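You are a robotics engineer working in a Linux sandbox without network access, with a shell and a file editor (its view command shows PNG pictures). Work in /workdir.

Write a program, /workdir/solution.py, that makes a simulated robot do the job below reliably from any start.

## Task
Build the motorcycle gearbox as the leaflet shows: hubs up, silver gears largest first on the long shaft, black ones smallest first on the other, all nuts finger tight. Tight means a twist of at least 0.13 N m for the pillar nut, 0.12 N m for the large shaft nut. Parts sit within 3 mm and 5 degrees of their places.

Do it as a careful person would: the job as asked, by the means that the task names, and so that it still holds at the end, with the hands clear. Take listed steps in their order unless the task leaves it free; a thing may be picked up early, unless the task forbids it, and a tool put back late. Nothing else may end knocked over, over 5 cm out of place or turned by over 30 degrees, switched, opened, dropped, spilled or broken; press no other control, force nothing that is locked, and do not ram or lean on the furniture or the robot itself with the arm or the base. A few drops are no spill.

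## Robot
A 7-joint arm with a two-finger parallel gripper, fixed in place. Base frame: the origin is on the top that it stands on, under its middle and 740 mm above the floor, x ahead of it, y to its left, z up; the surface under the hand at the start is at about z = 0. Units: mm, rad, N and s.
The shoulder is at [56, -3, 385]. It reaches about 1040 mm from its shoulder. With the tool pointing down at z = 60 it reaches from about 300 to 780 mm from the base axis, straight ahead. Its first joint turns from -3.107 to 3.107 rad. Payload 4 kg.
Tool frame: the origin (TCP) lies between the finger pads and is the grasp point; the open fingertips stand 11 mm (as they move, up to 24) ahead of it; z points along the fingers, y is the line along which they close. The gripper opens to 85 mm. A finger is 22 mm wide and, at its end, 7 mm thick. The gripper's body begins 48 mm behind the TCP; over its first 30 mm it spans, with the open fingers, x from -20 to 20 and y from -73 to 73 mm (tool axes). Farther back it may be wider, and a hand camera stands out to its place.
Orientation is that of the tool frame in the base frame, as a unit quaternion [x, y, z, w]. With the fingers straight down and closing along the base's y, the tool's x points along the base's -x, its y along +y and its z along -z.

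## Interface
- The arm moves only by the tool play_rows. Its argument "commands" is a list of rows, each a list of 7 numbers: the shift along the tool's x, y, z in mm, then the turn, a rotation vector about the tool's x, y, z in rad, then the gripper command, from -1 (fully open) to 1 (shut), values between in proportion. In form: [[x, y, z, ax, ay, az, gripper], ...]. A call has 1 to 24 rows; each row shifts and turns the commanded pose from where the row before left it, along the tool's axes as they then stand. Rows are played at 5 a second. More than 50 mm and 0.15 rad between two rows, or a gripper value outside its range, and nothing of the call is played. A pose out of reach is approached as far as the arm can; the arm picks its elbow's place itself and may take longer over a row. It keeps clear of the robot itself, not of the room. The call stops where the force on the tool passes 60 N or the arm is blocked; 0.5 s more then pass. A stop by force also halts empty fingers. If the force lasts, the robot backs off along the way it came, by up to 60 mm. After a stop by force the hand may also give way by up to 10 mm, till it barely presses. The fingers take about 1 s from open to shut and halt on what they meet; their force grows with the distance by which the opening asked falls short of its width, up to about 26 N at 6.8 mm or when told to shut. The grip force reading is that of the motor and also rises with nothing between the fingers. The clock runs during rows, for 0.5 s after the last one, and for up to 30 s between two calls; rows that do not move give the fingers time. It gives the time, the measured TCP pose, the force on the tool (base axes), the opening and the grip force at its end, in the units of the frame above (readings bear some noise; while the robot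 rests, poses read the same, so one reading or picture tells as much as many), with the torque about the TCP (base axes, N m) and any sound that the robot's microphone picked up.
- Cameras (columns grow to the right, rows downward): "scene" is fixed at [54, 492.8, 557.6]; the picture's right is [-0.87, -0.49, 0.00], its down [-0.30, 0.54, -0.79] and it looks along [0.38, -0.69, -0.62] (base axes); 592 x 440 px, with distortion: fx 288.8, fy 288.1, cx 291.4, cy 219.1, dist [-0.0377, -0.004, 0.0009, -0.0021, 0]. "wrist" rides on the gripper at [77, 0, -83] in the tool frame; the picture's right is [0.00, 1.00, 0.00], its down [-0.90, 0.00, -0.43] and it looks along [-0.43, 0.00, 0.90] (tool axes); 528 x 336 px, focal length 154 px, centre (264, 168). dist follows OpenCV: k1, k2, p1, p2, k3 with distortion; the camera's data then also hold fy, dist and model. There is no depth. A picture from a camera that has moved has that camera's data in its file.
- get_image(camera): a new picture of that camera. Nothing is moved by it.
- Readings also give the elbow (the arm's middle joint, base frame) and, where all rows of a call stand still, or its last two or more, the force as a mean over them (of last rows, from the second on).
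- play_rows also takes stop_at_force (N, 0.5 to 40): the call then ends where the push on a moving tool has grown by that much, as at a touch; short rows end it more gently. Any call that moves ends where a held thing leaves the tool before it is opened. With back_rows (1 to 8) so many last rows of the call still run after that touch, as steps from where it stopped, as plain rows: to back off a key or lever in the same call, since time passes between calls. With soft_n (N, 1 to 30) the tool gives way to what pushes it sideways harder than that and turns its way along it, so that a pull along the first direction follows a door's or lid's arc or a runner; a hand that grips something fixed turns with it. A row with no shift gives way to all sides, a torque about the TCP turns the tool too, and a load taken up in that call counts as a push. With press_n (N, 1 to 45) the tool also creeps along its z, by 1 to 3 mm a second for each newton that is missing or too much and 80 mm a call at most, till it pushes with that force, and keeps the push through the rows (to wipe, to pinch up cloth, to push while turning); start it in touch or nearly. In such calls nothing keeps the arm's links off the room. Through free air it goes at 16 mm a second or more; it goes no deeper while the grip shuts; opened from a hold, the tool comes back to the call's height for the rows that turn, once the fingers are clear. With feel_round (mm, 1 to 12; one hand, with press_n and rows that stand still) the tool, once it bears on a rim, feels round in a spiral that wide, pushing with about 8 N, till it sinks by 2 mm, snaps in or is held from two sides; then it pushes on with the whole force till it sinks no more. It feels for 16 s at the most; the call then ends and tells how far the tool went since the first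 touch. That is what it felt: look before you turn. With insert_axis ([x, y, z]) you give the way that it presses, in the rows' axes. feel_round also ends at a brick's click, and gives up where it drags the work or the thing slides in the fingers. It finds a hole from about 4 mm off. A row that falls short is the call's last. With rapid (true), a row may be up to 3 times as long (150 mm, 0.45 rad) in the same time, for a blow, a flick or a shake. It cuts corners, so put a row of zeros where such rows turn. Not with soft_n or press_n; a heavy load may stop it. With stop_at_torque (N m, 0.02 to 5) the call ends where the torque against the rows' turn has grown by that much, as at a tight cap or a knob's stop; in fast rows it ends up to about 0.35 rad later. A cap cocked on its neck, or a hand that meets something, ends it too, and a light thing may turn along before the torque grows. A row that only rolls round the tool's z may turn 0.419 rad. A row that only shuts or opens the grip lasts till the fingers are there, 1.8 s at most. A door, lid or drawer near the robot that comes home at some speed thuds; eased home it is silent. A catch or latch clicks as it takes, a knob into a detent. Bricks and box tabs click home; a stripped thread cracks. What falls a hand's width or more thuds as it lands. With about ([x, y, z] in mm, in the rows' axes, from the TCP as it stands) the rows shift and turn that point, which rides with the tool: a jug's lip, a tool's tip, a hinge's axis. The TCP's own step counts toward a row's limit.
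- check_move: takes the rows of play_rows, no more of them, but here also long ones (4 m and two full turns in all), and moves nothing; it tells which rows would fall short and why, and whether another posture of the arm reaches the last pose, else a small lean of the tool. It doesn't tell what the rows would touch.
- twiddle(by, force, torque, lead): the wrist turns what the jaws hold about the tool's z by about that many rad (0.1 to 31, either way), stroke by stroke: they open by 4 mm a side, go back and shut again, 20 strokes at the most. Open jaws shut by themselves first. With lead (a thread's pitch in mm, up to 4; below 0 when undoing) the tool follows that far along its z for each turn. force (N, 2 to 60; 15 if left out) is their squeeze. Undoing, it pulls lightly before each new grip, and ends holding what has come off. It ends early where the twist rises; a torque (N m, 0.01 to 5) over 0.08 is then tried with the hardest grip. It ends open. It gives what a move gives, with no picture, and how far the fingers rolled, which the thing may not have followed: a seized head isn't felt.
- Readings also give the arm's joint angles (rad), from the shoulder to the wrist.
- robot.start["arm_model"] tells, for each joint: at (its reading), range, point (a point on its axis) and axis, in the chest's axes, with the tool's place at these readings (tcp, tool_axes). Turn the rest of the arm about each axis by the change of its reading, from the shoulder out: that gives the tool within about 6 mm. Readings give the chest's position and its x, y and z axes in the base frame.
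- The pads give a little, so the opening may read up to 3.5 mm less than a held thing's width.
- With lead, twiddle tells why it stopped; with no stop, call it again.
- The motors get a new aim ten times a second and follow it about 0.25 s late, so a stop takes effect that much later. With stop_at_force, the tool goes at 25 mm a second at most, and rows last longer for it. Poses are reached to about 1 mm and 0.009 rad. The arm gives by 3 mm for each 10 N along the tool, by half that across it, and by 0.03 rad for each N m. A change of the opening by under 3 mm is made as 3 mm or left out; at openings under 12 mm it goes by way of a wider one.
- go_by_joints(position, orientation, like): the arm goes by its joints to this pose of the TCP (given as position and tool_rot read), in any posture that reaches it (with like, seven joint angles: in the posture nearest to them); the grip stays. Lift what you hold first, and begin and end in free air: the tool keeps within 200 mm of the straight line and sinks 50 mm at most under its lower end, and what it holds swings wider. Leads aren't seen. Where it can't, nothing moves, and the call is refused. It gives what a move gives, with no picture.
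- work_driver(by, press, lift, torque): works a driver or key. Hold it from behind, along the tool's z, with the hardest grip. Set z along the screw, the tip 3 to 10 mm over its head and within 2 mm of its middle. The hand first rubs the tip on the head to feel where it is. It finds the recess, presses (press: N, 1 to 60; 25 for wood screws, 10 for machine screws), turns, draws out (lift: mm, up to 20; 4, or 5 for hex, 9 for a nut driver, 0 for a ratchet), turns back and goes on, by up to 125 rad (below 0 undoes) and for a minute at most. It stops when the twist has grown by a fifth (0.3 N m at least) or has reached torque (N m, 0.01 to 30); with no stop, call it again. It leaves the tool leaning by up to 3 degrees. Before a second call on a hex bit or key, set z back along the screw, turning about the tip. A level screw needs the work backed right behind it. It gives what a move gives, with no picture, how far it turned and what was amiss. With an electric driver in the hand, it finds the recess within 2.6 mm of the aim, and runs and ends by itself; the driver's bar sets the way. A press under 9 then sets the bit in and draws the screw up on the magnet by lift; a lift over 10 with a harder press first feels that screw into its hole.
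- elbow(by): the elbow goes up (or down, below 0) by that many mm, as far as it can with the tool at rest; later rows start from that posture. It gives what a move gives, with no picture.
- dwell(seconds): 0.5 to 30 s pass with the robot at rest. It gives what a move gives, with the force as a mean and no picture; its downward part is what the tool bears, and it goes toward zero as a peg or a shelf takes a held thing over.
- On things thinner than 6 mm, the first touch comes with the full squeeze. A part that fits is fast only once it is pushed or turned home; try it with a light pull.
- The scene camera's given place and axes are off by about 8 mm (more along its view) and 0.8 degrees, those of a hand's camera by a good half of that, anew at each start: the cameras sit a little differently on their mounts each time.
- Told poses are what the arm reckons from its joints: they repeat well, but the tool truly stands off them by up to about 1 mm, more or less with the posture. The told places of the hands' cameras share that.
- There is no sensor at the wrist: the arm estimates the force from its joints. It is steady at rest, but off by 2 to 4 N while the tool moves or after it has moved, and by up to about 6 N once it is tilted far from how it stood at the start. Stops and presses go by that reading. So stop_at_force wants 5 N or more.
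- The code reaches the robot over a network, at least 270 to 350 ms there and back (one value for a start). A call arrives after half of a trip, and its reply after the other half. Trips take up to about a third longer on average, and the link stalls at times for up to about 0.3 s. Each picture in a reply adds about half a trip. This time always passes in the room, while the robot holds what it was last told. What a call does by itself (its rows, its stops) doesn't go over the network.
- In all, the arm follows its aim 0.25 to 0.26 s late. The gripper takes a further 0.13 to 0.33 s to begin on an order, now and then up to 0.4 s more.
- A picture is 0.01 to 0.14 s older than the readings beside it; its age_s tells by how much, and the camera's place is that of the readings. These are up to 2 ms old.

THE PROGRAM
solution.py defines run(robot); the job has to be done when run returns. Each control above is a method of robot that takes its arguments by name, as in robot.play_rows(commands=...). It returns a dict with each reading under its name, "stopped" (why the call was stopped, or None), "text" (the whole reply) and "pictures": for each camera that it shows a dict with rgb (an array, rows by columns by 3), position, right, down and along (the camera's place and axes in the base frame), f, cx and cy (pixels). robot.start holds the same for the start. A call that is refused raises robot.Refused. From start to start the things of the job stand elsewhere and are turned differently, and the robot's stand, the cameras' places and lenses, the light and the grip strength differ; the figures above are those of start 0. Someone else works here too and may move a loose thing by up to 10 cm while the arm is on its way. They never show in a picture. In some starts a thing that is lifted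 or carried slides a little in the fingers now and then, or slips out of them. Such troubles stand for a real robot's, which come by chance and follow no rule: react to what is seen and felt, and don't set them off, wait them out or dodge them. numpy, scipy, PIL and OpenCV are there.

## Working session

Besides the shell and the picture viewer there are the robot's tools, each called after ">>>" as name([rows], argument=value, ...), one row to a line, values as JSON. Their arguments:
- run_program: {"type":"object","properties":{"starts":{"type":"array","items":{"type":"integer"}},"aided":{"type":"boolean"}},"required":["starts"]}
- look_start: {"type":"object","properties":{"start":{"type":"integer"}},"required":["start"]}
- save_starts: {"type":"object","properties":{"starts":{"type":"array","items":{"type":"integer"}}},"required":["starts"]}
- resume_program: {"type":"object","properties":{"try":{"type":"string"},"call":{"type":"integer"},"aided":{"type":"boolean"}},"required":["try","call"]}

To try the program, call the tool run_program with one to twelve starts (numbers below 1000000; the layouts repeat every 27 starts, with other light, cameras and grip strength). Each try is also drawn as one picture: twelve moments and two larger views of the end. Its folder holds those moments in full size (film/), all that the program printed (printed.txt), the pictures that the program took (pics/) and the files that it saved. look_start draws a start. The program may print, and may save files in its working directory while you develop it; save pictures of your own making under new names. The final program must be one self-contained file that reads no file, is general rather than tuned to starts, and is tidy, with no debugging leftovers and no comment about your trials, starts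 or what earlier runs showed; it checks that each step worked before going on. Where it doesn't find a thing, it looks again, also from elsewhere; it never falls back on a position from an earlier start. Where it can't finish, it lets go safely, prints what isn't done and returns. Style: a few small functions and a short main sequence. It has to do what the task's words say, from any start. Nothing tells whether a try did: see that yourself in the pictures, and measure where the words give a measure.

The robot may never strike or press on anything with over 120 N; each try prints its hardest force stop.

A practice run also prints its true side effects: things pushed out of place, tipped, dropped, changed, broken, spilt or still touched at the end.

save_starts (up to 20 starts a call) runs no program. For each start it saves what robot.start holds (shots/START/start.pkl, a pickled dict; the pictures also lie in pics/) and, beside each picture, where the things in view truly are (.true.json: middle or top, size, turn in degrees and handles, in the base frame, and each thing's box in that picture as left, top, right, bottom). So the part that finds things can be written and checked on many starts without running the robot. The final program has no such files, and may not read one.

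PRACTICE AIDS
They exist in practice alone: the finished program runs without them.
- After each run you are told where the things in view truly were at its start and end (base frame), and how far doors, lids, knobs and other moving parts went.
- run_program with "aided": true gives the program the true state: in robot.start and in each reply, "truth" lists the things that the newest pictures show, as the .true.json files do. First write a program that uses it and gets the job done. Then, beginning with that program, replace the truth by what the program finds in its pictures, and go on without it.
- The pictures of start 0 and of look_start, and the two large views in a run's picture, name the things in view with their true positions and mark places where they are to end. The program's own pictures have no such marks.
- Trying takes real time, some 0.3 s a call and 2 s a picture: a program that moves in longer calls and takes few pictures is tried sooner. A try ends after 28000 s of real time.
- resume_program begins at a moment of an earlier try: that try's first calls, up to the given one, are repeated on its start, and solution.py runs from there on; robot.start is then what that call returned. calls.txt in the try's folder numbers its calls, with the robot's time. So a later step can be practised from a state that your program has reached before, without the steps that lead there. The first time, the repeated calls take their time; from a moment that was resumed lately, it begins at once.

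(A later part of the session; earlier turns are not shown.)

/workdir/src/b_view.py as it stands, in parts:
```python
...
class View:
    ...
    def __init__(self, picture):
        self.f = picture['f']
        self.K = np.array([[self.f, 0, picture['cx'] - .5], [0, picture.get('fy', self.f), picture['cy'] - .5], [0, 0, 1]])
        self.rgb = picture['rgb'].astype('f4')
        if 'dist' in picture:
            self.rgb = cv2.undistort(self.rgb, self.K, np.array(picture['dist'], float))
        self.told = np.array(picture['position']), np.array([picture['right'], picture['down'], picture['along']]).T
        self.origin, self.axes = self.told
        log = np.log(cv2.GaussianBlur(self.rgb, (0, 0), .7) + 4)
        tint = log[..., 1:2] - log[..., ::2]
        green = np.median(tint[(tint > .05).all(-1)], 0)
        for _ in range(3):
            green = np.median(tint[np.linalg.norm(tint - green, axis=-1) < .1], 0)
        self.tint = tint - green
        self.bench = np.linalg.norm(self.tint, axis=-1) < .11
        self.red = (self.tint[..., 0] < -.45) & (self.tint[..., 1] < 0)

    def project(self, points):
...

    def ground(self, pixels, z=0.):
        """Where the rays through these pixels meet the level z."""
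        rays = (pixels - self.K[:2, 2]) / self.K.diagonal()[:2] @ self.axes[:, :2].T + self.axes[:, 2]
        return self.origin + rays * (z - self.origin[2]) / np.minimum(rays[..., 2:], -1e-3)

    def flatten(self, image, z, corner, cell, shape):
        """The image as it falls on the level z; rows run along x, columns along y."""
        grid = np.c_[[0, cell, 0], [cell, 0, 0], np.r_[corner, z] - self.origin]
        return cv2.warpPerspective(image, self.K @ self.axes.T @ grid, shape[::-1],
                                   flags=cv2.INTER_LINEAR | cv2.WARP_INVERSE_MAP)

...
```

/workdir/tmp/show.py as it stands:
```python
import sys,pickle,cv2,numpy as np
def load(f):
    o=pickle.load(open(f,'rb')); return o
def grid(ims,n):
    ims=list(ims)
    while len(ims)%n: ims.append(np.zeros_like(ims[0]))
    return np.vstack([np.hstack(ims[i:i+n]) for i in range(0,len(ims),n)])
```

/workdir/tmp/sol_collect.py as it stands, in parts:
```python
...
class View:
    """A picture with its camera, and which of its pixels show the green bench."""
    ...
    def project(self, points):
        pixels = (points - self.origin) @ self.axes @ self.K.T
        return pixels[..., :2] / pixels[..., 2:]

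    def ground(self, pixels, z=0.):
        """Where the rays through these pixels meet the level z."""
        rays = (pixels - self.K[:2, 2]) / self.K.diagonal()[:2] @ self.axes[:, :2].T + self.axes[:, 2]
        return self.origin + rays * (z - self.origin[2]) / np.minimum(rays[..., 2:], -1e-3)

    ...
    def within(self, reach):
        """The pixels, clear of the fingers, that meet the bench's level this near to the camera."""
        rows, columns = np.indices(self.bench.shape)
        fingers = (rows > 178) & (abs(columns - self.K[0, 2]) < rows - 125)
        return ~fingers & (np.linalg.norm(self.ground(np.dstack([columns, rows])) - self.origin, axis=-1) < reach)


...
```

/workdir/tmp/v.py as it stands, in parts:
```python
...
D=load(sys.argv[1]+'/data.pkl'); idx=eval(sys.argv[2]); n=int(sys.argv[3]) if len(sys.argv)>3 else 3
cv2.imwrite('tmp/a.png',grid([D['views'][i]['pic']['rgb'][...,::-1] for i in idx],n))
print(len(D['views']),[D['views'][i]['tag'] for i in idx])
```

View /workdir/runs/020_start115/film.png

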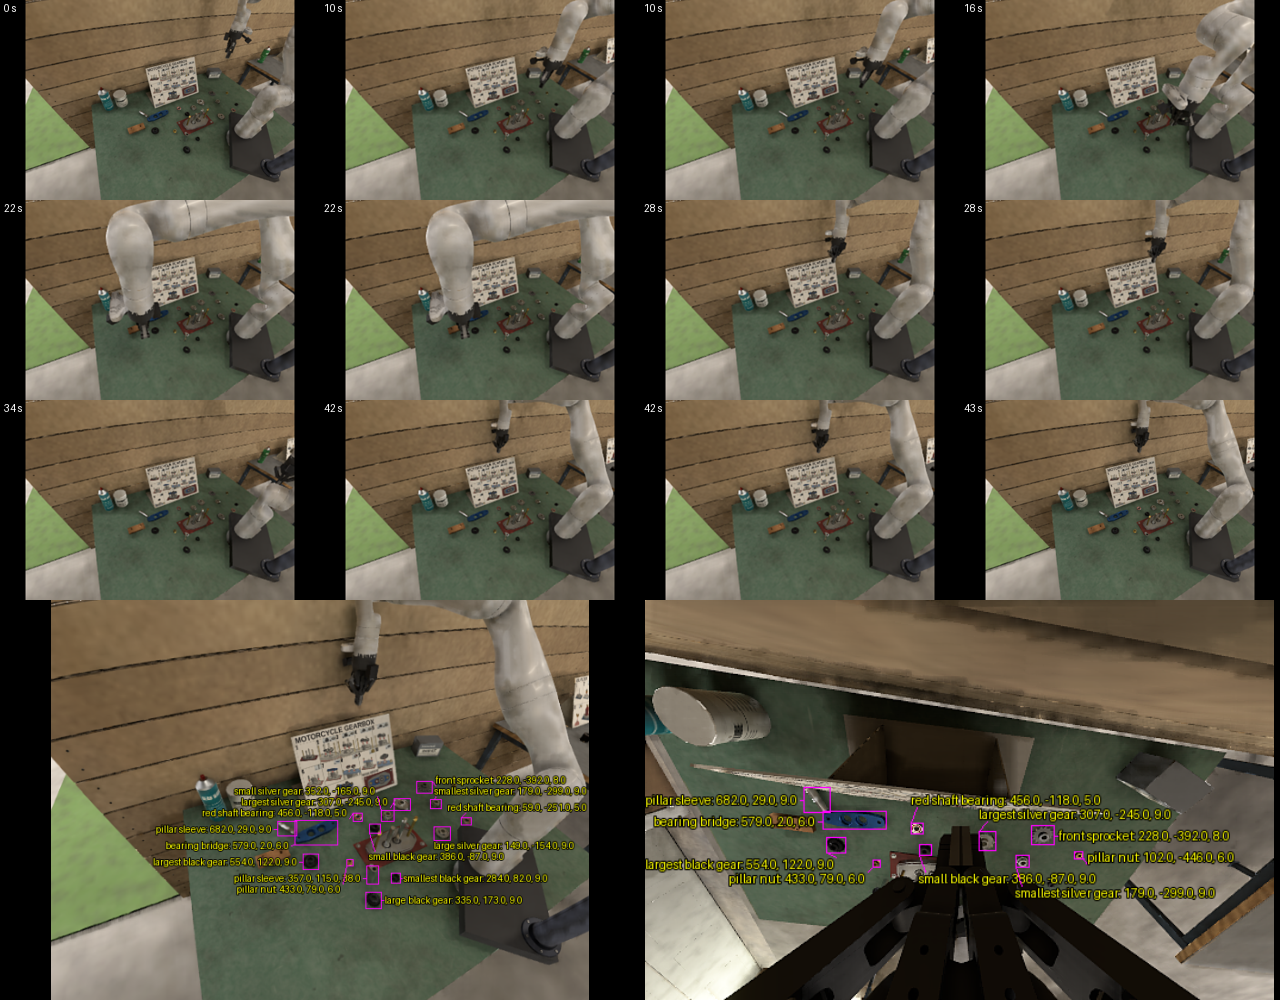

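```bash
cd /workdir; cp tmp/sol_collect.py solution.py; cat > tmp/ds.py <<'E'
import sys,glob,time,os; sys.path.insert(0,'/workdir/tmp')
from show import *
from lay import truth as shot_truth
np.set_printoptions(suppress=True,linewidth=200,precision=2)
RUNS=sorted(glob.glob('/workdir/runs/01[89]_start*'),key=lambda r:int(r.split('start')[1]))
def data(r):
    D=load(r+'/data.pkl'); s=int(r.split('start')[1]); T={(t['name'],tuple(t['centre'])):t for t in D['truth']+shot_truth(s%27)}
    D['truth']=list(T.values()); D['s']=s; return D
E
cat > tmp/d1.py <<'E'
from ds import *
exec(open('src/a_arm.py').read()+open('src/b_view.py').read())
A=np.linspace(0,2*np.pi,24,endpoint=False); N=np.c_[np.cos(A),np.sin(A)]
def shape(t):
    R=t['size'][0]/2; n=t['name']
    if 'gear' in n: return np.array([[0,0,0,R-1],[0,0,10,R-1],[0,0,18,min(13,R-5)]])
    if 'sprocket' in n: return np.array([[0,0,0,R-2],[0,0,7,R-2],[0,0,16,13]])
    if 'shaft bearing' in n: return np.array([[0,0,0,R],[0,0,9,R]])
    if 'nut' in n: return np.array([[0,0,0,R-.5],[0,0,11,R-1.5]])
    if 'sleeve' in n and t['centre'][2]>30: z=t['foot_top_z'][0]; return np.array([[0,0,z,R],[0,0,z+76,R]])
def fit(v,H,discs):
    k=v.origin[2]/(v.origin[2]-discs[:,2]); c=np.linalg.lstsq(N,H,rcond=None)[0]
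    for _ in range(4):
        h=(v.origin[:2]+(c-v.origin[:2])*k[:,None])@N.T+(discs[:,3]*k)[:,None]; i=h.argmax(0)
        J=np.c_[N*k[i,None],k[i]]; r=H-h.max(0); st=np.linalg.lstsq(J,r,rcond=None)[0]; c=c+st[:2]
    return c,st[2],np.std(r-J@st)
rows=[]
for r in RUNS:
    D=data(r)
    for iv,w in enumerate(D['views']):
        v=View(w['pic']); blue=(v.tint[...,0]>.1)&(v.tint[...,1]<-.3)
        fg=~v.bench&~ndimage.binary_dilation(blue); lab,n=ndimage.label(fg); ok=v.within(700)
        for t in D['truth']:
            s=shape(t)
            if s is None: continue
            c=np.array(t['centre']); 
            if (c-v.origin)@v.axes[:,2]<50: continue
            u=v.project(c+np.c_[N*t['size'][0]*.33,0*A]).round().astype(int)
            if u.min()<3 or u[:,0].max()>524 or u[:,1].max()>332 or not ok[u[:,1],u[:,0]].all(): continue
            ls=lab[u[:,1],u[:,0]]; ls=ls[ls>0]
            if len(ls)<5: rows.append((D['s'],iv,t['name'],np.linalg.norm(c-v.origin),99,99,99,99,0,0,0,0,0,0)); continue
            m=lab==np.bincount(ls).argmax(); px=np.argwhere(m)[:,::-1].astype(float)
            H=(v.ground(px)[:,:2]@N.T).max(0); cc,d,rms=fit(v,H,s)
            ring=ndimage.binary_dilation(m,iterations=5)&v.bench; L=v.rgb.sum(2)
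            e=(np.r_[cc-c[:2],0])@v.axes
            rows.append((D['s'],iv,t['name'],np.linalg.norm(c-v.origin),*(cc-c[:2]),d,rms,np.log(np.median(L[m])/np.median(L[ring])),np.log(np.percentile(L[m],85)/np.median(L[ring])),*np.median(v.tint[m],0),np.percentile(v.tint[m][:,0],10),np.degrees(np.arccos((v.origin[2]-c[2])/np.linalg.norm(c-v.origin)))))
pickle.dump(rows,open('tmp/rows.pkl','wb'))
E
time python tmp/d1.py; cat > tmp/d2.py <<'E'
from ds import *
rows=load('tmp/rows.pkl'); names=np.array([r[2] for r in rows]); X=np.array([r[3:] for r in rows])
for n in sorted(set(names)):
    for lo,hi in ((0,260),(260,400),(400,520),(520,700)):
        s=(names==n)&(X[:,0]>lo)&(X[:,0]<=hi); x=X[s]; px=x[:,0]/153.6; good=x[:,4]<1.0*px; g=x[good]
        if len(g)<2: continue
        q=lambda a:'%5.2f %5.2f %5.2f'%tuple(np.percentile(a,[3,50,97]))
        print(f'{n:20s}{lo:4d} n={s.sum():3d} good={good.mean():.2f} d/px {q(g[:,3]/px[good])} rms {np.percentile(g[:,4]/px[good],90):.2f} tone {q(g[:,5])} hi {q(g[:,6])} a10 {q(g[:,9])} b {q(g[:,8])}')
E
python tmp/d2.py
```

```text
front sprocket         0 n= 18 good=1.00 d/px -0.41  0.92  2.09 rms 0.75 tone -0.03  0.26  0.43 hi  0.09  0.48  0.63 a10 -0.24 -0.20 -0.17 b -0.19 -0.16 -0.13
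front sprocket       260 n= 32 good=0.94 d/px -0.70 -0.19  0.57 rms 0.71 tone -0.16  0.01  0.32 hi -0.02  0.16  0.50 a10 -0.25 -0.22 -0.19 b -0.18 -0.14 -0.12
front sprocket       400 n= 76 good=0.91 d/px -0.84 -0.30  0.26 rms 0.48 tone -0.19  0.03  0.39 hi -0.02  0.18  0.50 a10 -0.24 -0.21 -0.18 b -0.18 -0.15 -0.11
front sprocket       520 n= 33 good=0.73 d/px -0.97 -0.45 -0.06 rms 0.46 tone -0.26 -0.12  0.25 hi -0.13  0.05  0.40 a10 -0.25 -0.22 -0.18 b -0.17 -0.13 -0.11
large black gear       0 n= 12 good=1.00 d/px -2.52 -1.67 -0.83 rms 0.85 tone -1.23 -0.62 -0.09 hi -0.61 -0.26  0.16 a10 -0.28 -0.23 -0.19 b -0.23 -0.17 -0.11
large black gear     260 n= 39 good=0.92 d/px -2.07 -1.43 -0.81 rms 0.70 tone -1.38 -0.84  0.10 hi -0.67 -0.45  0.21 a10 -0.29 -0.21 -0.17 b -0.23 -0.17 -0.09
large black gear     400 n= 57 good=0.96 d/px -2.41 -1.69 -0.77 rms 0.53 tone -1.41 -0.94 -0.31 hi -0.86 -0.48  0.08 a10 -0.26 -0.19 -0.16 b -0.24 -0.17 -0.11
large black gear     520 n= 35 good=0.91 d/px -2.32 -1.48 -0.51 rms 0.53 tone -1.43 -1.21 -0.46 hi -1.07 -0.67  0.39 a10 -0.26 -0.20 -0.16 b -0.25 -0.18 -0.10
large shaft nut        0 n= 12 good=1.00 d/px -1.09 -0.59  0.06 rms 0.59 tone -1.00 -0.50 -0.07 hi -0.83 -0.34  0.04 a10 -0.24 -0.19 -0.17 b -0.19 -0.17 -0.12
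large shaft nut      260 n= 11 good=1.00 d/px -1.21 -0.84 -0.33 rms 0.77 tone -1.12 -0.36 -0.03 hi -0.70 -0.18  0.14 a10 -0.24 -0.18 -0.15 b -0.18 -0.16 -0.12
large shaft nut      400 n= 22 good=0.86 d/px -1.80 -0.93 -0.58 rms 0.54 tone -1.09 -0.61 -0.18 hi -0.87 -0.48 -0.04 a10 -0.21 -0.16 -0.12 b -0.16 -0.13 -0.07
large shaft nut      520 n= 11 good=1.00 d/px -2.17 -1.56 -0.85 rms 0.69 tone -1.29 -0.90 -0.58 hi -0.86 -0.43 -0.21 a10 -0.24 -0.17 -0.14 b -0.14 -0.09 -0.05
large silver gear      0 n= 22 good=1.00 d/px -1.47 -0.18  0.71 rms 0.75 tone  0.32  0.71  1.03 hi  0.58  0.93  1.23 a10 -0.26 -0.19 -0.17 b -0.20 -0.15 -0.08
large silver gear    260 n= 48 good=0.94 d/px -1.20 -0.39  0.24 rms 0.84 tone  0.19  0.60  1.02 hi  0.43  0.81  1.09 a10 -0.25 -0.19 -0.14 b -0.22 -0.15 -0.07
large silver gear    400 n= 52 good=0.90 d/px -0.86 -0.35  0.50 rms 0.49 tone  0.16  0.64  0.99 hi  0.45  0.84  1.17 a10 -0.26 -0.19 -0.15 b -0.20 -0.14 -0.07
large silver gear    520 n= 22 good=0.68 d/px -1.16 -0.79 -0.40 rms 0.48 tone  0.09  0.34  0.62 hi  0.28  0.62  0.81 a10 -0.26 -0.20 -0.16 b -0.16 -0.13 -0.05
largest black gear     0 n= 18 good=0.89 d/px -2.20 -1.46 -0.78 rms 0.81 tone -1.02 -0.39 -0.10 hi -0.59 -0.05  0.25 a10 -0.26 -0.21 -0.19 b -0.22 -0.19 -0.16
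largest black gear   260 n= 36 good=0.94 d/px -2.34 -1.58 -1.14 rms 0.64 tone -1.11 -0.79 -0.13 hi -0.72 -0.48  0.06 a10 -0.25 -0.21 -0.19 b -0.21 -0.19 -0.16
largest black gear   400 n= 57 good=0.95 d/px -2.20 -1.52 -1.06 rms 0.62 tone -1.25 -0.78 -0.25 hi -0.84 -0.47 -0.07 a10 -0.26 -0.20 -0.18 b -0.23 -0.18 -0.14
largest black gear   520 n= 23 good=0.91 d/px -2.40 -1.80 -1.19 rms 0.60 tone -1.46 -1.08 -0.71 hi -1.00 -0.71 -0.30 a10 -0.26 -0.20 -0.18 b -0.24 -0.17 -0.10
largest silver gear    0 n= 26 good=1.00 d/px -1.14 -0.22  1.04 rms 0.83 tone  0.22  0.70  1.15 hi  0.41  0.92  1.26 a10 -0.26 -0.20 -0.15 b -0.21 -0.14 -0.07
largest silver gear  260 n= 48 good=0.90 d/px -1.26 -0.52  0.16 rms 0.86 tone  0.23  0.58  0.97 hi  0.42  0.71  1.18 a10 -0.26 -0.21 -0.16 b -0.20 -0.14 -0.06
largest silver gear  400 n= 55 good=1.00 d/px -1.05 -0.40  0.23 rms 0.61 tone  0.24  0.52  1.08 hi  0.39  0.68  1.15 a10 -0.26 -0.21 -0.14 b -0.20 -0.13 -0.04
largest silver gear  520 n= 36 good=0.86 d/px -1.08 -0.58 -0.27 rms 0.65 tone  0.13  0.29  0.86 hi  0.27  0.49  1.06 a10 -0.27 -0.24 -0.17 b -0.16 -0.09 -0.05
pillar nut             0 n= 51 good=1.00 d/px  1.15  1.76  2.33 rms 0.33 tone -0.05  0.10  0.40 hi  0.17  0.59  0.97 a10 -0.45 -0.37 -0.25 b  0.06  0.33  0.45
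pillar nut           260 n= 99 good=0.98 d/px  0.82  1.22  1.83 rms 0.34 tone -0.20  0.01  0.32 hi  0.06  0.44  0.85 a10 -0.44 -0.35 -0.23 b  0.12  0.25  0.38
pillar nut           400 n=112 good=0.96 d/px  0.61  1.13  1.65 rms 0.34 tone -0.17  0.02  0.30 hi  0.05  0.36  0.91 a10 -0.42 -0.32 -0.21 b  0.13  0.21  0.32
pillar nut           520 n= 78 good=0.90 d/px  0.27  0.77  1.55 rms 0.36 tone -0.32 -0.02  0.15 hi -0.03  0.22  0.80 a10 -0.41 -0.32 -0.24 b  0.07  0.19  0.30
pillar sleeve          0 n= 50 good=0.32 d/px  0.27  0.56  1.15 rms 0.44 tone  0.27  0.54  0.75 hi  0.44  0.79  1.03 a10 -0.23 -0.21 -0.18 b -0.16 -0.13 -0.10
pillar sleeve        260 n= 72 good=0.15 d/px -1.21 -0.41  0.37 rms 0.95 tone -0.13  0.25  0.57 hi  0.17  0.60  1.19 a10 -0.22 -0.20 -0.18 b -0.18 -0.16 -0.10
pillar sleeve        400 n= 83 good=0.07 d/px -1.32 -0.62  0.32 rms 0.93 tone -0.02  0.09  0.34 hi  0.25  0.47  0.74 a10 -0.27 -0.19 -0.16 b -0.17 -0.14 -0.11
pillar sleeve        520 n= 31 good=0.10 d/px -1.59 -0.89 -0.54 rms 0.97 tone -0.18 -0.16  0.08 hi -0.02  0.16  0.56 a10 -0.15 -0.15 -0.15 b -0.21 -0.16 -0.11
red shaft bearing      0 n= 54 good=1.00 d/px -0.72  0.06  1.08 rms 0.62 tone  0.17  0.40  0.65 hi  0.45  0.79  1.18 a10 -1.18 -0.85 -0.45 b -0.18 -0.12 -0.06
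red shaft bearing    260 n=104 good=0.98 d/px -1.03  0.03  0.68 rms 0.75 tone  0.06  0.22  0.52 hi  0.25  0.53  1.07 a10 -0.99 -0.65 -0.37 b -0.18 -0.09 -0.03
red shaft bearing    400 n=132 good=0.96 d/px -1.15  0.31  0.86 rms 0.59 tone  0.03  0.15  0.54 hi  0.19  0.49  0.93 a10 -0.71 -0.51 -0.23 b -0.17 -0.10 -0.02
red shaft bearing    520 n= 76 good=0.91 d/px -0.39  0.08  0.46 rms 0.43 tone -0.02  0.14  0.49 hi  0.14  0.44  0.91 a10 -0.63 -0.46 -0.25 b -0.15 -0.08 -0.03
small black gear       0 n= 22 good=1.00 d/px -2.47 -1.67 -0.86 rms 0.74 tone -1.09 -0.41  0.03 hi -0.61 -0.14  0.26 a10 -0.26 -0.21 -0.18 b -0.18 -0.16 -0.12
small black gear     260 n= 50 good=0.94 d/px -2.22 -1.68 -0.93 rms 0.66 tone -1.39 -0.86 -0.23 hi -0.79 -0.40  0.37 a10 -0.24 -0.20 -0.17 b -0.22 -0.15 -0.09
small black gear     400 n= 60 good=0.95 d/px -2.47 -1.60 -0.86 rms 0.62 tone -1.52 -0.94 -0.38 hi -0.76 -0.45  0.11 a10 -0.25 -0.19 -0.14 b -0.21 -0.13 -0.07
small black gear     520 n= 38 good=0.95 d/px -2.27 -1.46 -0.70 rms 0.58 tone -1.56 -1.06 -0.01 hi -0.81 -0.46  0.27 a10 -0.24 -0.19 -0.15 b -0.24 -0.17 -0.11
small silver gear      0 n= 17 good=0.94 d/px -1.25 -0.25  0.89 rms 0.87 tone  0.35  0.66  0.83 hi  0.66  0.91  1.14 a10 -0.27 -0.20 -0.18 b -0.17 -0.13 -0.06
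small silver gear    260 n= 48 good=0.96 d/px -1.36 -0.71 -0.01 rms 0.73 tone  0.12  0.40  0.83 hi  0.40  0.76  1.23 a10 -0.25 -0.21 -0.18 b -0.16 -0.13 -0.07
small silver gear    400 n= 56 good=0.95 d/px -1.29 -0.55  0.17 rms 0.49 tone  0.06  0.37  0.88 hi  0.31  0.69  1.20 a10 -0.27 -0.20 -0.16 b -0.19 -0.12 -0.05
small silver gear    520 n= 31 good=0.84 d/px -1.12 -0.72 -0.05 rms 0.51 tone -0.02  0.17  0.51 hi  0.21  0.43  0.87 a10 -0.26 -0.23 -0.17 b -0.18 -0.11 -0.05
smallest black gear    0 n= 28 good=0.68 d/px -2.72 -1.88 -0.66 rms 0.75 tone -1.68 -1.04 -0.16 hi -0.77 -0.22  0.03 a10 -0.28 -0.22 -0.14 b -0.17 -0.11 -0.05
smallest black gear  260 n= 74 good=0.66 d/px -5.63 -1.95 -1.02 rms 0.77 tone -2.18 -1.18 -0.16 hi -1.40 -0.44  0.25 a10 -0.27 -0.18  0.05 b -0.16 -0.11  0.13
smallest black gear  400 n= 47 good=0.47 d/px -3.45 -2.41 -1.17 rms 0.80 tone -2.12 -1.11 -0.19 hi -1.37 -0.62  0.15 a10 -0.22 -0.15 -0.04 b -0.17 -0.12  0.12
smallest black gear  520 n= 30 good=0.73 d/px -3.28 -1.71 -0.57 rms 0.64 tone -2.95 -1.46 -0.53 hi -2.12 -0.68  0.22 a10 -0.24 -0.16 -0.03 b -0.19 -0.10  0.17
smallest silver gear   0 n= 27 good=1.00 d/px -1.03 -0.33  0.53 rms 0.69 tone  0.26  0.64  0.93 hi  0.58  1.02  1.29 a10 -0.25 -0.19 -0.16 b -0.18 -0.14 -0.08
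smallest silver gear 260 n= 44 good=1.00 d/px -1.41 -0.79 -0.10 rms 0.69 tone  0.08  0.28  0.55 hi  0.43  0.73  1.15 a10 -0.25 -0.21 -0.17 b -0.17 -0.12 -0.05
smallest silver gear 400 n= 67 good=0.97 d/px -1.10 -0.51 -0.02 rms 0.51 tone  0.04  0.32  0.63 hi  0.38  0.68  1.12 a10 -0.26 -0.20 -0.15 b -0.18 -0.12 -0.05
smallest silver gear 520 n= 34 good=1.00 d/px -1.02 -0.66 -0.08 rms 0.39 tone -0.09  0.17  0.42 hi  0.23  0.48  1.11 a10 -0.26 -0.21 -0.15 b -0.17 -0.10 -0.02
real	0m24.788s
user	0m31.460s
sys	0m0.204s
```

```bash
cd /workdir; cat > tmp/d3.py <<'E'
from ds import *
exec(open('src/a_arm.py').read()+open('src/b_view.py').read())
ims=[]; rng=np.random.default_rng(0)
for r in RUNS:
    D=data(r); row=[]
    for iv,w in enumerate(D['views']):
        v=None
        for t in D['truth']:
            if sys.argv[1] not in t['name']: continue
            v=v or View(w['pic']); c=np.array(t['centre']); d=np.linalg.norm(c-v.origin)
            if (c-v.origin)@v.axes[:,2]<50 or d>520: continue
            u=v.project(c)
            if u.min()<20 or u[0]>508 or u[1]>316 or not v.within(700)[int(u[1]),int(u[0])]: continue
            n=int(153*110/d); a=cv2.getRectSubPix(w['pic']['rgb'],(n,n),tuple(map(float,u)))[...,::-1]
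            m=cv2.getRectSubPix(v.bench.astype('u1')*255,(n,n),tuple(map(float,u)))
            row.append(np.hstack([cv2.resize(a,(100,100),interpolation=cv2.INTER_CUBIC),cv2.resize(m,(100,100))[...,None].repeat(3,2)]))
    ims+=[row[i] for i in rng.permutation(len(row))[:8]]
cv2.imwrite('tmp/a.png',grid(ims,8))
E
python tmp/d3.py sleeve
```

```text
(no output)
```

View /workdir/tmp/a.png

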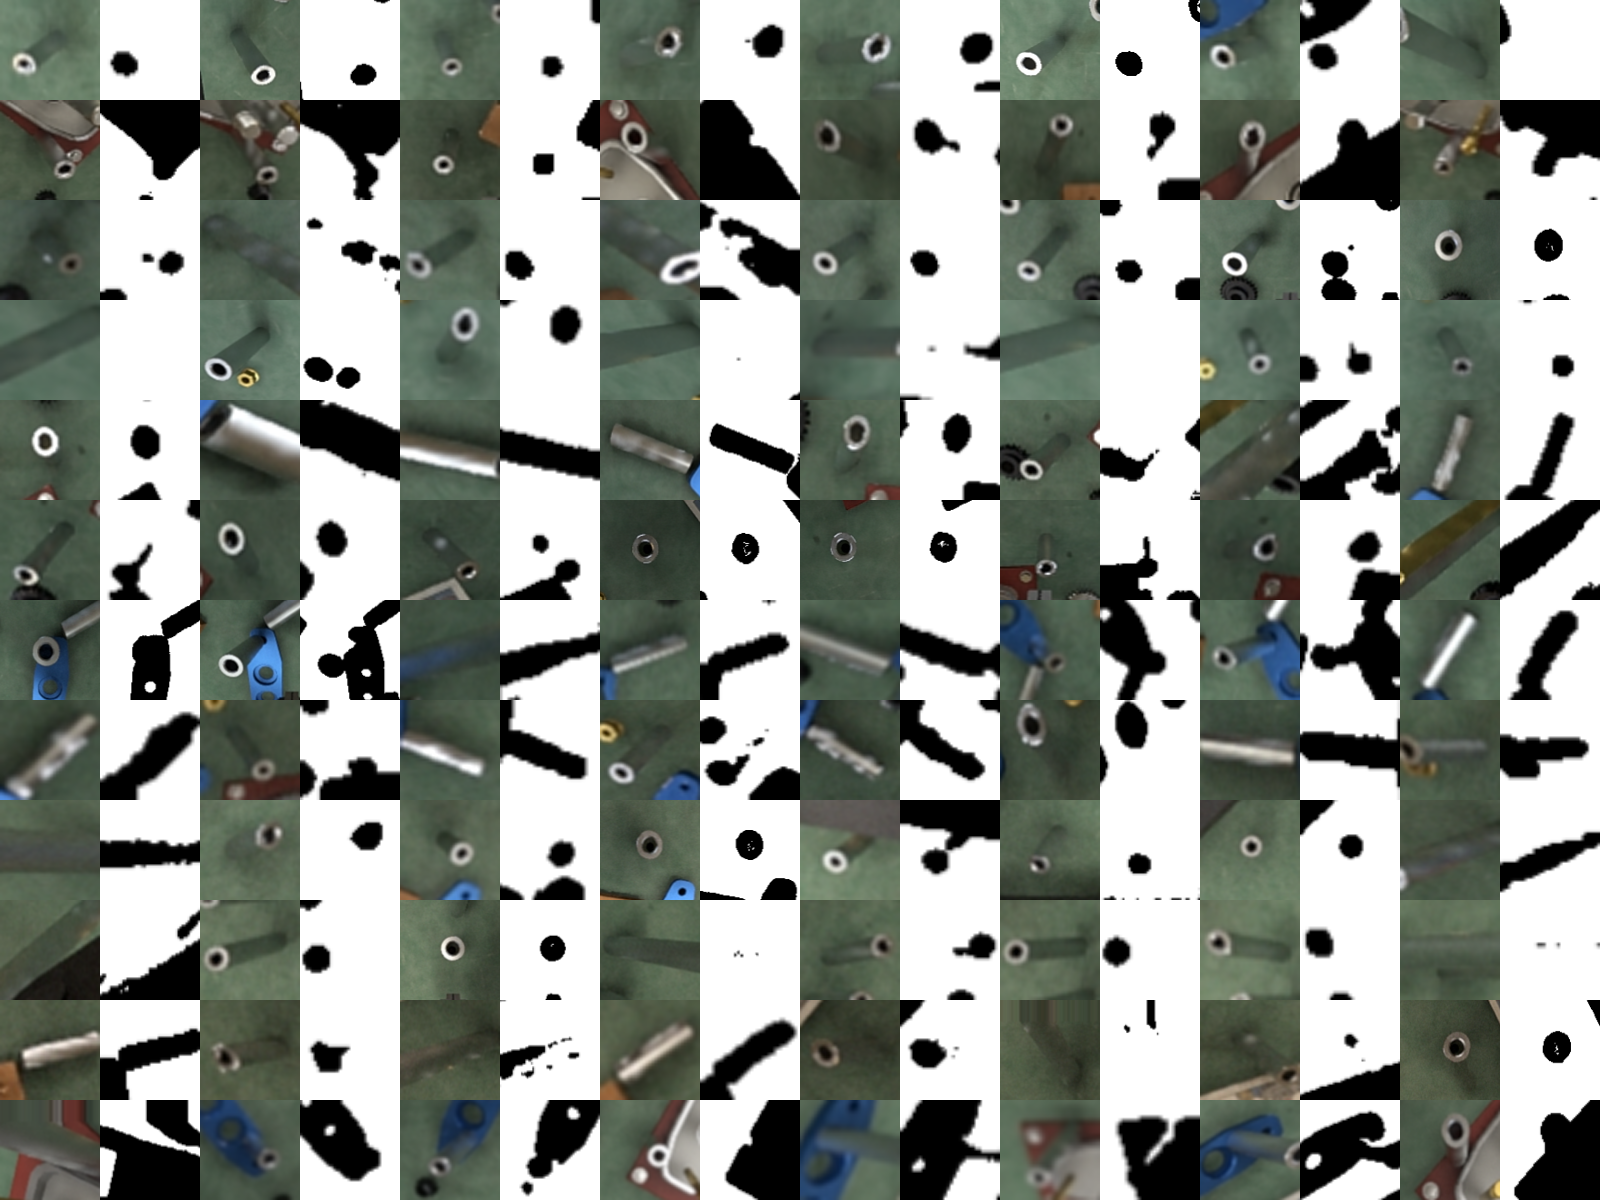

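```bash
cd /workdir; python - <<'E'
s=open('src/b_view.py').read()
s=s.replace('''        self.tint = tint - green
        self.bench = np.linalg.norm(self.tint, axis=-1) < .11
        self.red = (self.tint[..., 0] < -.45) & (self.tint[..., 1] < 0)
''','''        self.tint, self.light = tint - green, np.log(self.rgb.mean(-1) + 4)
        self.bench = np.linalg.norm(self.tint, axis=-1) < .11
        for _ in range(2):
            weight = self.bench.astype('f4') + 1e-4
            self.tone = self.light - cv2.GaussianBlur(self.light * weight, (0, 0), 12) / cv2.GaussianBlur(weight, (0, 0), 12)
            self.bench &= self.tone > -.5
        self.red = (self.tint[..., 0] < -.45) & (self.tint[..., 1] < 0)
        self.blue = (self.tint[..., 0] > .1) & (self.tint[..., 1] < -.3)
''')
open('src/b_view.py','w').write(s)
s=open('tmp/d1.py').read()
s=s.replace("np.log(np.median(L[m])/np.median(L[ring])),np.log(np.percentile(L[m],85)/np.median(L[ring]))","np.median(v.tone[m]),np.percentile(v.tone[m],85)").replace("if 'sleeve' in n and","if 0 and")
open('tmp/d1.py','w').write(s)
s=open('tmp/d2.py').read()
s=s.replace("((0,260),(260,400),(400,520),(520,700))","((0,300),(300,560))")
open('tmp/d2.py','w').write(s)
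E
python tmp/d1.py; python tmp/d2.py; python tmp/d3.py "smallest black"
```

```text
front sprocket         0 n= 30 good=1.00 d/px -0.36  0.56  2.04 rms 0.64 tone -0.18  0.10  0.35 hi -0.04  0.29  0.54 a10 -0.25 -0.21 -0.18 b -0.19 -0.15 -0.12
front sprocket       300 n=108 good=0.91 d/px -0.79 -0.18  0.35 rms 0.45 tone -0.23 -0.04  0.32 hi -0.08  0.09  0.43 a10 -0.25 -0.21 -0.18 b -0.18 -0.14 -0.11
large black gear       0 n= 23 good=1.00 d/px -0.52 -0.04  0.62 rms 0.30 tone -1.29 -0.97 -0.37 hi -0.82 -0.60 -0.12 a10 -0.27 -0.22 -0.19 b -0.21 -0.13 -0.08
large black gear     300 n= 95 good=0.93 d/px -1.16 -0.55  0.00 rms 0.39 tone -1.44 -1.00 -0.41 hi -0.86 -0.64  0.03 a10 -0.27 -0.19 -0.16 b -0.22 -0.14 -0.05
large shaft nut        0 n= 15 good=1.00 d/px -0.30 -0.03  0.47 rms 0.31 tone -0.99 -0.65 -0.38 hi -0.79 -0.45  0.02 a10 -0.23 -0.19 -0.17 b -0.17 -0.15 -0.10
large shaft nut      300 n= 38 good=0.97 d/px -0.97 -0.43 -0.09 rms 0.25 tone -1.13 -0.81 -0.28 hi -0.78 -0.49 -0.09 a10 -0.22 -0.16 -0.10 b -0.15 -0.10 -0.01
large silver gear      0 n= 36 good=1.00 d/px -0.63 -0.03  0.70 rms 0.59 tone  0.17  0.50  0.88 hi  0.38  0.78  1.13 a10 -0.26 -0.19 -0.17 b -0.20 -0.15 -0.07
large silver gear    300 n= 93 good=0.91 d/px -0.69 -0.21  0.44 rms 0.40 tone  0.09  0.47  0.90 hi  0.35  0.70  1.04 a10 -0.26 -0.19 -0.15 b -0.22 -0.14 -0.07
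largest black gear     0 n= 24 good=1.00 d/px -0.56 -0.02  0.52 rms 0.40 tone -1.15 -0.72 -0.40 hi -0.87 -0.47 -0.11 a10 -0.24 -0.21 -0.19 b -0.22 -0.18 -0.15
largest black gear   300 n= 95 good=0.94 d/px -1.10 -0.62 -0.23 rms 0.42 tone -1.26 -0.92 -0.35 hi -0.85 -0.62 -0.13 a10 -0.25 -0.20 -0.18 b -0.22 -0.17 -0.11
largest silver gear    0 n= 36 good=0.97 d/px -0.93 -0.05  0.98 rms 0.76 tone  0.13  0.55  0.98 hi  0.36  0.73  1.17 a10 -0.27 -0.20 -0.15 b -0.21 -0.14 -0.07
largest silver gear  300 n=103 good=0.97 d/px -0.81 -0.29  0.20 rms 0.52 tone  0.12  0.38  0.96 hi  0.30  0.58  1.08 a10 -0.26 -0.21 -0.15 b -0.20 -0.13 -0.05
pillar nut             0 n= 78 good=0.99 d/px  1.09  1.63  2.30 rms 0.36 tone -0.15 -0.00  0.31 hi  0.10  0.44  0.84 a10 -0.45 -0.36 -0.24 b  0.11  0.31  0.43
pillar nut           300 n=205 good=0.97 d/px  0.61  1.11  1.76 rms 0.33 tone -0.24 -0.02  0.25 hi  0.02  0.34  0.84 a10 -0.42 -0.33 -0.22 b  0.10  0.22  0.35
red shaft bearing      0 n= 76 good=0.99 d/px -0.68  0.19  1.07 rms 0.75 tone  0.03  0.20  0.47 hi  0.33  0.62  1.01 a10 -1.18 -0.81 -0.45 b -0.17 -0.10 -0.04
red shaft bearing    300 n=244 good=0.96 d/px -0.80  0.23  0.85 rms 0.58 tone -0.02  0.10  0.50 hi  0.16  0.42  0.86 a10 -0.80 -0.54 -0.24 b -0.17 -0.09 -0.02
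small black gear       0 n= 31 good=1.00 d/px -0.35 -0.05  0.37 rms 0.50 tone -1.29 -0.92 -0.40 hi -0.76 -0.54  0.08 a10 -0.25 -0.20 -0.18 b -0.17 -0.12 -0.08
small black gear     300 n=118 good=0.92 d/px -0.90 -0.49  0.01 rms 0.33 tone -1.51 -1.08 -0.54 hi -0.82 -0.63  0.06 a10 -0.24 -0.18 -0.14 b -0.19 -0.11 -0.02
small silver gear      0 n= 30 good=1.00 d/px -1.14 -0.11  0.53 rms 0.70 tone  0.09  0.33  0.66 hi  0.42  0.68  1.02 a10 -0.27 -0.20 -0.18 b -0.17 -0.13 -0.05
small silver gear    300 n=100 good=0.94 d/px -0.86 -0.38  0.31 rms 0.40 tone -0.05  0.22  0.76 hi  0.27  0.57  1.08 a10 -0.26 -0.21 -0.16 b -0.18 -0.11 -0.06
smallest black gear    0 n= 44 good=0.98 d/px -0.69 -0.16  0.24 rms 0.45 tone -1.74 -1.12 -0.73 hi -0.94 -0.66 -0.26 a10 -0.25 -0.15 -0.08 b -0.11 -0.05  0.02
smallest black gear  300 n=112 good=0.92 d/px -0.92 -0.55  0.01 rms 0.36 tone -1.72 -1.16 -0.66 hi -0.93 -0.69 -0.31 a10 -0.23 -0.15 -0.05 b -0.13 -0.02  0.03
smallest silver gear   0 n= 39 good=1.00 d/px -0.83 -0.15  0.60 rms 0.50 tone  0.04  0.31  0.60 hi  0.42  0.83  1.06 a10 -0.25 -0.20 -0.17 b -0.17 -0.12 -0.07
smallest silver gear 300 n=110 good=0.98 d/px -0.70 -0.29  0.35 rms 0.34 tone -0.13  0.16  0.48 hi  0.28  0.57  1.05 a10 -0.26 -0.20 -0.15 b -0.18 -0.12 -0.05
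```

View /workdir/tmp/a.png

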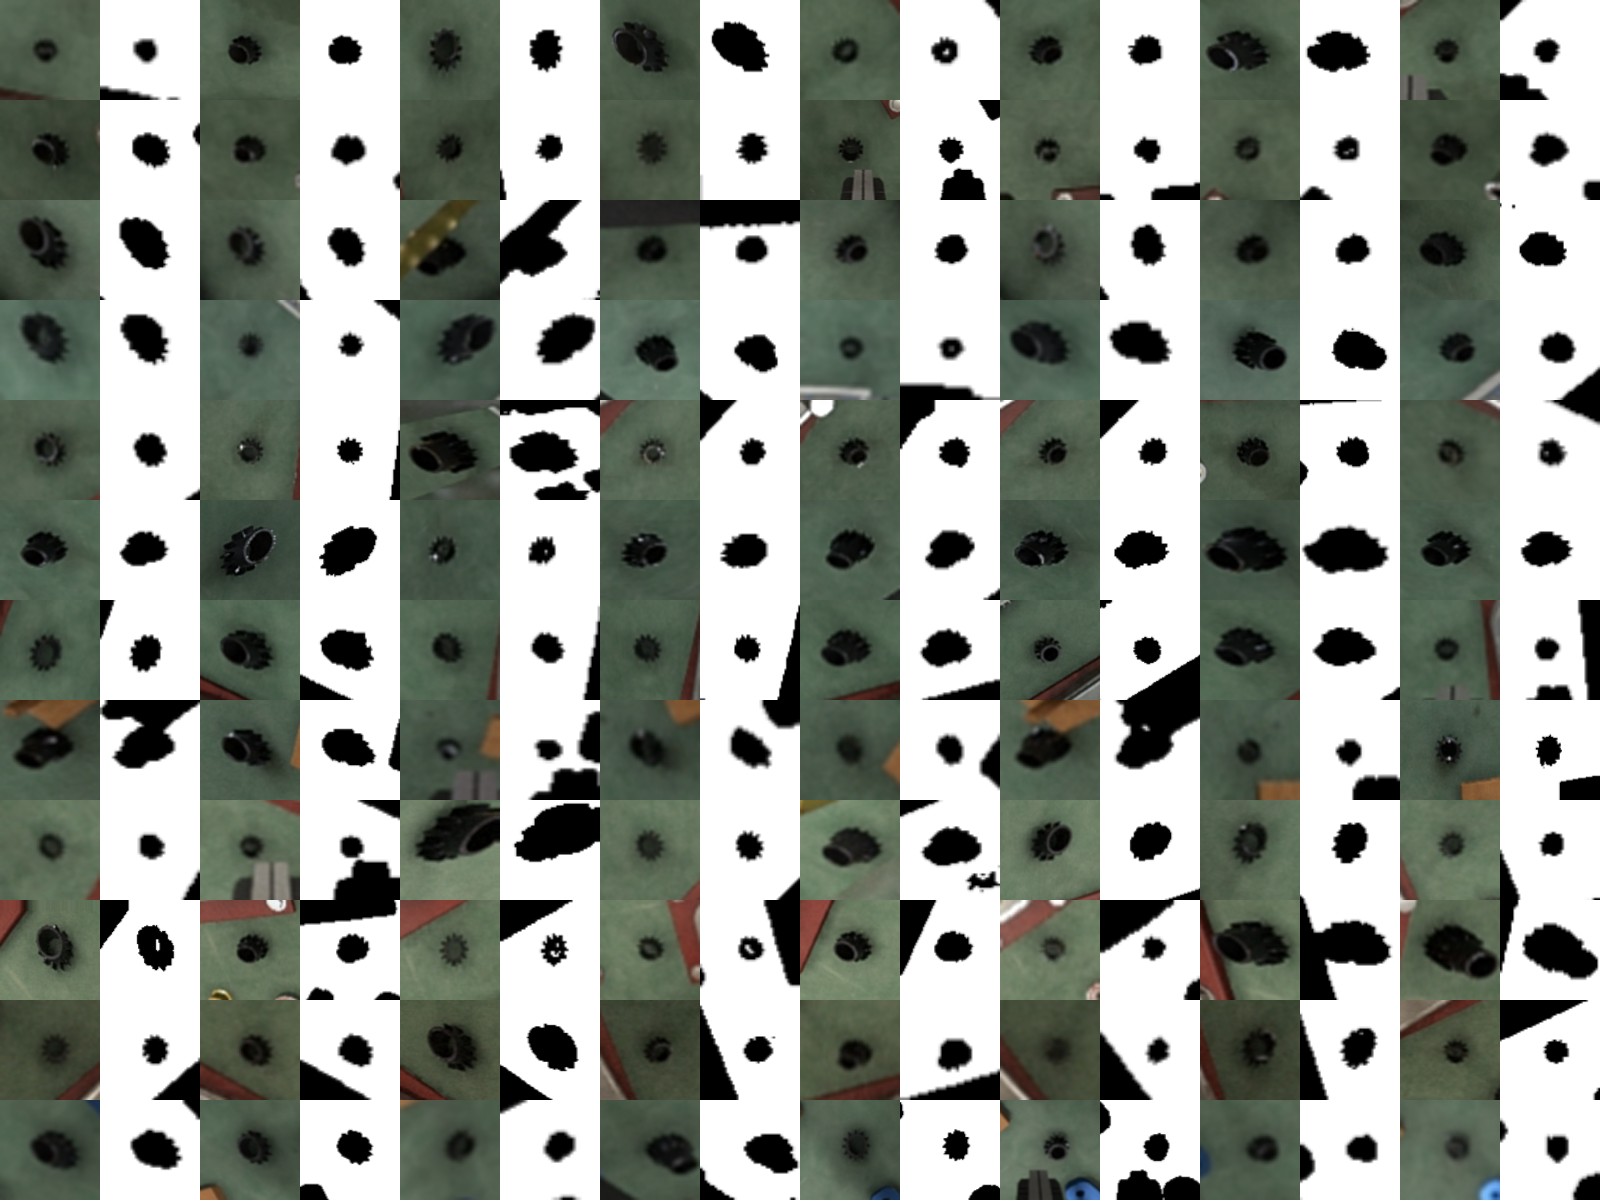

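```bash
cd /workdir; cat > src/c_parts.py <<'E'


# ---------------------------------------------------------------- finding the parts

def circle(count):
    angles = np.linspace(0, 2 * np.pi, count, endpoint=False)
    return np.c_[np.cos(angles), np.sin(angles), 0 * angles]


COMPASS = circle(24)


def stack(*levels):
    return [(0, 0, z, radius) for z, radius in levels]


class Kind:
    """How a part looks: its shape is the hull of level discs (x, y, z, radius)."""

    def __init__(self, name, discs, colour, teeth=0):
        self.name, self.discs, self.colour, self.teeth = name, np.array(discs, float), colour, teeth
        self.radius = np.max(np.hypot(*self.discs[:, :2].T) + self.discs[:, 3])
        self.height = self.discs[:, 2].max()


def gear(name, teeth, colour):
    return Kind(name, stack((0, teeth + 1), (10, teeth + 1), (18, min(13, teeth - 3))), colour, teeth)


# Brightness, lack of red, lack of blue and blur of the edge (px), all set against the bench.
SILVER, STEEL, BLACK = (.68, -.2, -.14, -.2), (.15, -.21, -.14, 0), (-.58, -.19, -.12, -.4)
BRASS, RED, BLUE = (.38, -.34, .25, 1.2), (.47, -.48, -.09, .2), (.1, .25, -.55, 0)
SILVER_GEARS = [gear(f'{size} silver gear', teeth, SILVER)
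                for size, teeth in (('largest', 30), ('large', 26), ('small', 22), ('smallest', 18))]
BLACK_GEARS = [gear(f'{size} black gear', teeth, BLACK)
               for size, teeth in (('smallest', 12), ('small', 16), ('large', 20), ('largest', 24))]
SPROCKET = Kind('front sprocket', stack((0, 29.5), (7, 29.5), (16, 13)), STEEL, 14)
BEARING = Kind('red shaft bearing', stack((0, 16), (9, 16)), RED)
PILLAR_NUT = Kind('pillar nut', stack((0, 10), (11, 9)), BRASS)
SHAFT_NUT = Kind('large shaft nut', stack((0, 13), (11, 12)), BLACK)
BRIDGE = Kind('bearing bridge', [(x, 0, z, r) for x, r in ((-70, 14), (-21, 22.5), (21, 22.5), (70, 14)) for z in (0, 12)], BLUE)
SLEEVE = Kind('pillar sleeve', stack((0, 9.5), (76, 9.5)), SILVER)
LYING = Kind('pillar sleeve', [(x, 9.5 * y, 9.5 + 9.5 * z, 0) for x in (-38, 38) for y, z, _ in circle(12)], SILVER)
PLATE = Kind('base plate', [(x, y, z, 0) for x in (-117, 117) for y in (-55, 55) for z in (0, 6)], RED)
OUTLINED = [*SILVER_GEARS, *BLACK_GEARS, SPROCKET, BEARING, PILLAR_NUT, SHAFT_NUT, BRIDGE, LYING]


def fit_outline(view, pixels, kind):
    """Lay a kind's shape over a patch of pixels: its foot, its yaw, and how far size and shape are off (px)."""
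    points = view.ground(cv2.convexHull(pixels)[:, 0])
    support = (points @ COMPASS.T).max(0)
    foot, yaw = 2 * support @ COMPASS / len(COMPASS), np.angle(support @ (COMPASS @ [1, 1j, 0]) ** 2) / 2
    scale = view.origin[2] / (view.origin[2] - kind.discs[:, 2:3])
    for _ in range(4):
        arms = kind.discs[:, :2] @ [[np.cos(yaw), np.sin(yaw), 0], [-np.sin(yaw), np.cos(yaw), 0]]
        reach = (view.origin + (foot + arms - view.origin) * scale) @ COMPASS.T + kind.discs[:, 3:] * scale
        outer, misses = reach.argmax(0), support - reach.max(0)
        sweep = arms[outer, 0] * COMPASS[:, 1] - arms[outer, 1] * COMPASS[:, 0]
        slopes = scale[outer] * np.c_[COMPASS[:, :2], sweep, np.ones(len(COMPASS))]
        step = np.linalg.lstsq(slopes, misses, rcond=None)[0]
        foot, yaw = foot + [*step[:2], 0], yaw + step[2]
    pixel = np.linalg.norm(foot - view.origin) / view.f
    return foot, yaw, step[3] / pixel, np.std(misses - slopes @ step) / pixel


def toothing(view, foot, kind):
    """How plainly the rim shows just this kind's number of teeth."""
    rim = foot + [0, 0, 7] + np.array([r * circle(128) for r in kind.radius - np.array([0, 1, 2.])])
    spectrum = abs(np.fft.rfft(view.sample(view.light, rim).mean(0)))
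    return np.clip(spectrum[kind.teeth] / np.sqrt(np.mean(np.delete(spectrum, kind.teeth)[8:33] ** 2) + 1e-6) - 2, 0, 4)


def patches(view):
    """The pixels (column, row) of each patch that stands out from the bench and is wholly in view."""
    inside = ndimage.binary_erosion(view.within(750), border_value=0)
    plain = ~view.bench & ~ndimage.binary_dilation(ndimage.binary_opening(view.blue | view.wood), iterations=2)
    for mask in (view.blue, plain):
        labels, _ = ndimage.label(mask, np.ones((3, 3)))
        for label, box in enumerate(ndimage.find_objects(labels), 1):
            pixels = np.argwhere(labels[box] == label) + [box[0].start, box[1].start]
            if len(pixels) > 15 and inside[tuple(pixels.T)].all():
                yield pixels[:, ::-1].astype('i4')


def outlined_parts(view):
    """For each patch that could be a part: {kind: (score, foot, yaw)}."""
    for pixels in patches(view):
        at = pixels[:, 1], pixels[:, 0]
        colour = np.percentile(view.tone[at], 85), max(np.percentile(view.tint[at][:, 0], 10), -.5), np.median(view.tint[at][:, 1])
        guesses = {}
        for kind in OUTLINED:
            spread = (.6, .3, .25) if kind is BRIDGE else (.27, .08, .08)
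            score = 14 - np.sum((np.subtract(colour, kind.colour[:3]) / spread) ** 2)
            if score > 0:
                foot, yaw, size, shape = fit_outline(view, pixels, kind)
                slack = 2 if kind in (BRIDGE, LYING) else 1
                score -= ((size - kind.colour[3]) / .55 / slack) ** 2 + (shape / .5 / slack) ** 2
                if score > 0:
                    guesses[kind] = score + (2 * toothing(view, foot, kind) if kind.teeth else 0), foot, yaw
        if guesses:
            yield guesses


def standing_sleeves(view):
    """A standing sleeve mirrors the bench: all that shows is the ring of its top, round a dark bore."""
    cell = (view.origin[2] - SLEEVE.height) / 280
    corner, shape = view.origin[:2] - 250 * cell, (501, 501)
    light = cv2.GaussianBlur(view.flatten(view.light, SLEEVE.height + 3, corner, cell, shape), (0, 0), .8 / cell)
    ring, outside = (np.array([cv2.warpAffine(light, np.c_[np.eye(2), step[:2] * radius / cell], shape)
                               for step in circle(12)]) for radius in (7.5, 12))
    bore = cv2.GaussianBlur(light, (0, 0), 1.5 / cell)
    seen = view.flatten(ndimage.binary_erosion(view.within(600), iterations=8).astype('u1'), SLEEVE.height, corner, cell, shape)
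    match = np.minimum(np.sort(ring, 0)[1] - bore, 3 * (ring - outside).mean(0)) * seen
    for peak in np.argwhere((match > .3) & (match == ndimage.maximum_filter(match, int(20 / cell)))):
        yield {SLEEVE: (min(12 * match[tuple(peak)], 12), np.r_[corner + cell * peak, 0], 0.)}
E
python - <<'E'
s=open('/workdir/src/b_view.py').read()
s=s.replace('''        self.blue = (self.tint[..., 0] > .1) & (self.tint[..., 1] < -.3)
''','''        self.blue = (self.tint[..., 0] > .1) & (self.tint[..., 1] < -.3)
        self.wood = (self.tint[..., 0] < -.55) & (self.tint[..., 1] > .15)
''')
s=s.replace('''    def ground(self''','''    def sample(self, image, points):
        pixels = self.project(points)
        return ndimage.map_coordinates(image, [pixels[..., 1], pixels[..., 0]], order=1)

    def ground(self''')
open('/workdir/src/b_view.py','w').write(s)
E
cat > tmp/d4.py <<'E'
from ds import *
exec(''.join(open(f'src/{n}.py').read() for n in ('a_arm','b_view','c_parts')))
ims=[]
for r in RUNS:
    D=data(r)
    for w in D['views']:
        v=View(w['pic']); 
        o=(v.tint[...,0]<-.45)&(v.tint[...,1]>.05); o=ndimage.binary_erosion(o,iterations=3)&v.within(450)
        if 300<o.sum(): print(D['s'],np.percentile(v.tint[o],[10,50,90],axis=0).T.ravel(),np.median(v.tone[o]).round(2),o.sum()); break
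    for w in D['views']:
        if isinstance(w['tag'],tuple) and 'bridge' in w['tag'][0]:
            v=View(w['pic']); o=v.blue&v.within(350); print('    blue',np.percentile(v.tint[o],[10,50,90],axis=0).T.ravel(),np.percentile(v.tone[o],85).round(2))
E
python tmp/d4.py
```

```text
109 [-0.52 -0.5  -0.48  0.24  0.25  0.26] 0.25 388
    blue [ 0.27  0.42  0.53 -0.71 -0.65 -0.54] 0.27
111 [-0.53 -0.51 -0.5   0.24  0.26  0.28] 0.26 645
    blue [ 0.25  0.41  0.56 -0.71 -0.66 -0.51] 0.36
112 [-0.5  -0.49 -0.48  0.2   0.22  0.24] 0.24 776
    blue [ 0.25  0.38  0.45 -0.66 -0.59 -0.51] 0.72
114 [-0.53 -0.5  -0.48  0.25  0.27  0.31] 0.27 4394
    blue [ 0.27  0.42  0.48 -0.69 -0.65 -0.54] 0.16
115 [-0.5  -0.49 -0.48  0.19  0.22  0.23] 0.24 309
    blue [ 0.29  0.45  0.55 -0.72 -0.66 -0.54] 0.37
116 [-0.55 -0.53 -0.52  0.26  0.27  0.31] 0.25 404
    blue [ 0.3   0.45  0.57 -0.75 -0.69 -0.56] 0.17
118 [-0.51 -0.49 -0.48  0.24  0.32  0.36] -0.21 653
    blue [ 0.23  0.42  0.51 -0.7  -0.66 -0.53] 0.28
120 [-0.54 -0.53 -0.52  0.26  0.28  0.31] 0.25 472
    blue [ 0.26  0.43  0.51 -0.74 -0.69 -0.54] 0.26
121 [-0.55 -0.52 -0.5   0.25  0.28  0.33] 0.29 2216
    blue [ 0.25  0.4   0.49 -0.7  -0.64 -0.52] 0.32
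124 [-0.55 -0.5  -0.48  0.23  0.27  0.33] 0.24 2542
    blue [ 0.25  0.4   0.47 -0.69 -0.66 -0.54] 0.23
126 [-0.52 -0.5  -0.49  0.22  0.24  0.27] 0.32 544
    blue [ 0.25  0.39  0.46 -0.69 -0.64 -0.54] 0.43
130 [-0.52 -0.51 -0.5   0.25  0.26  0.28] 0.24 698
    blue [ 0.17  0.4   0.46 -0.68 -0.65 -0.49] 0.16
```

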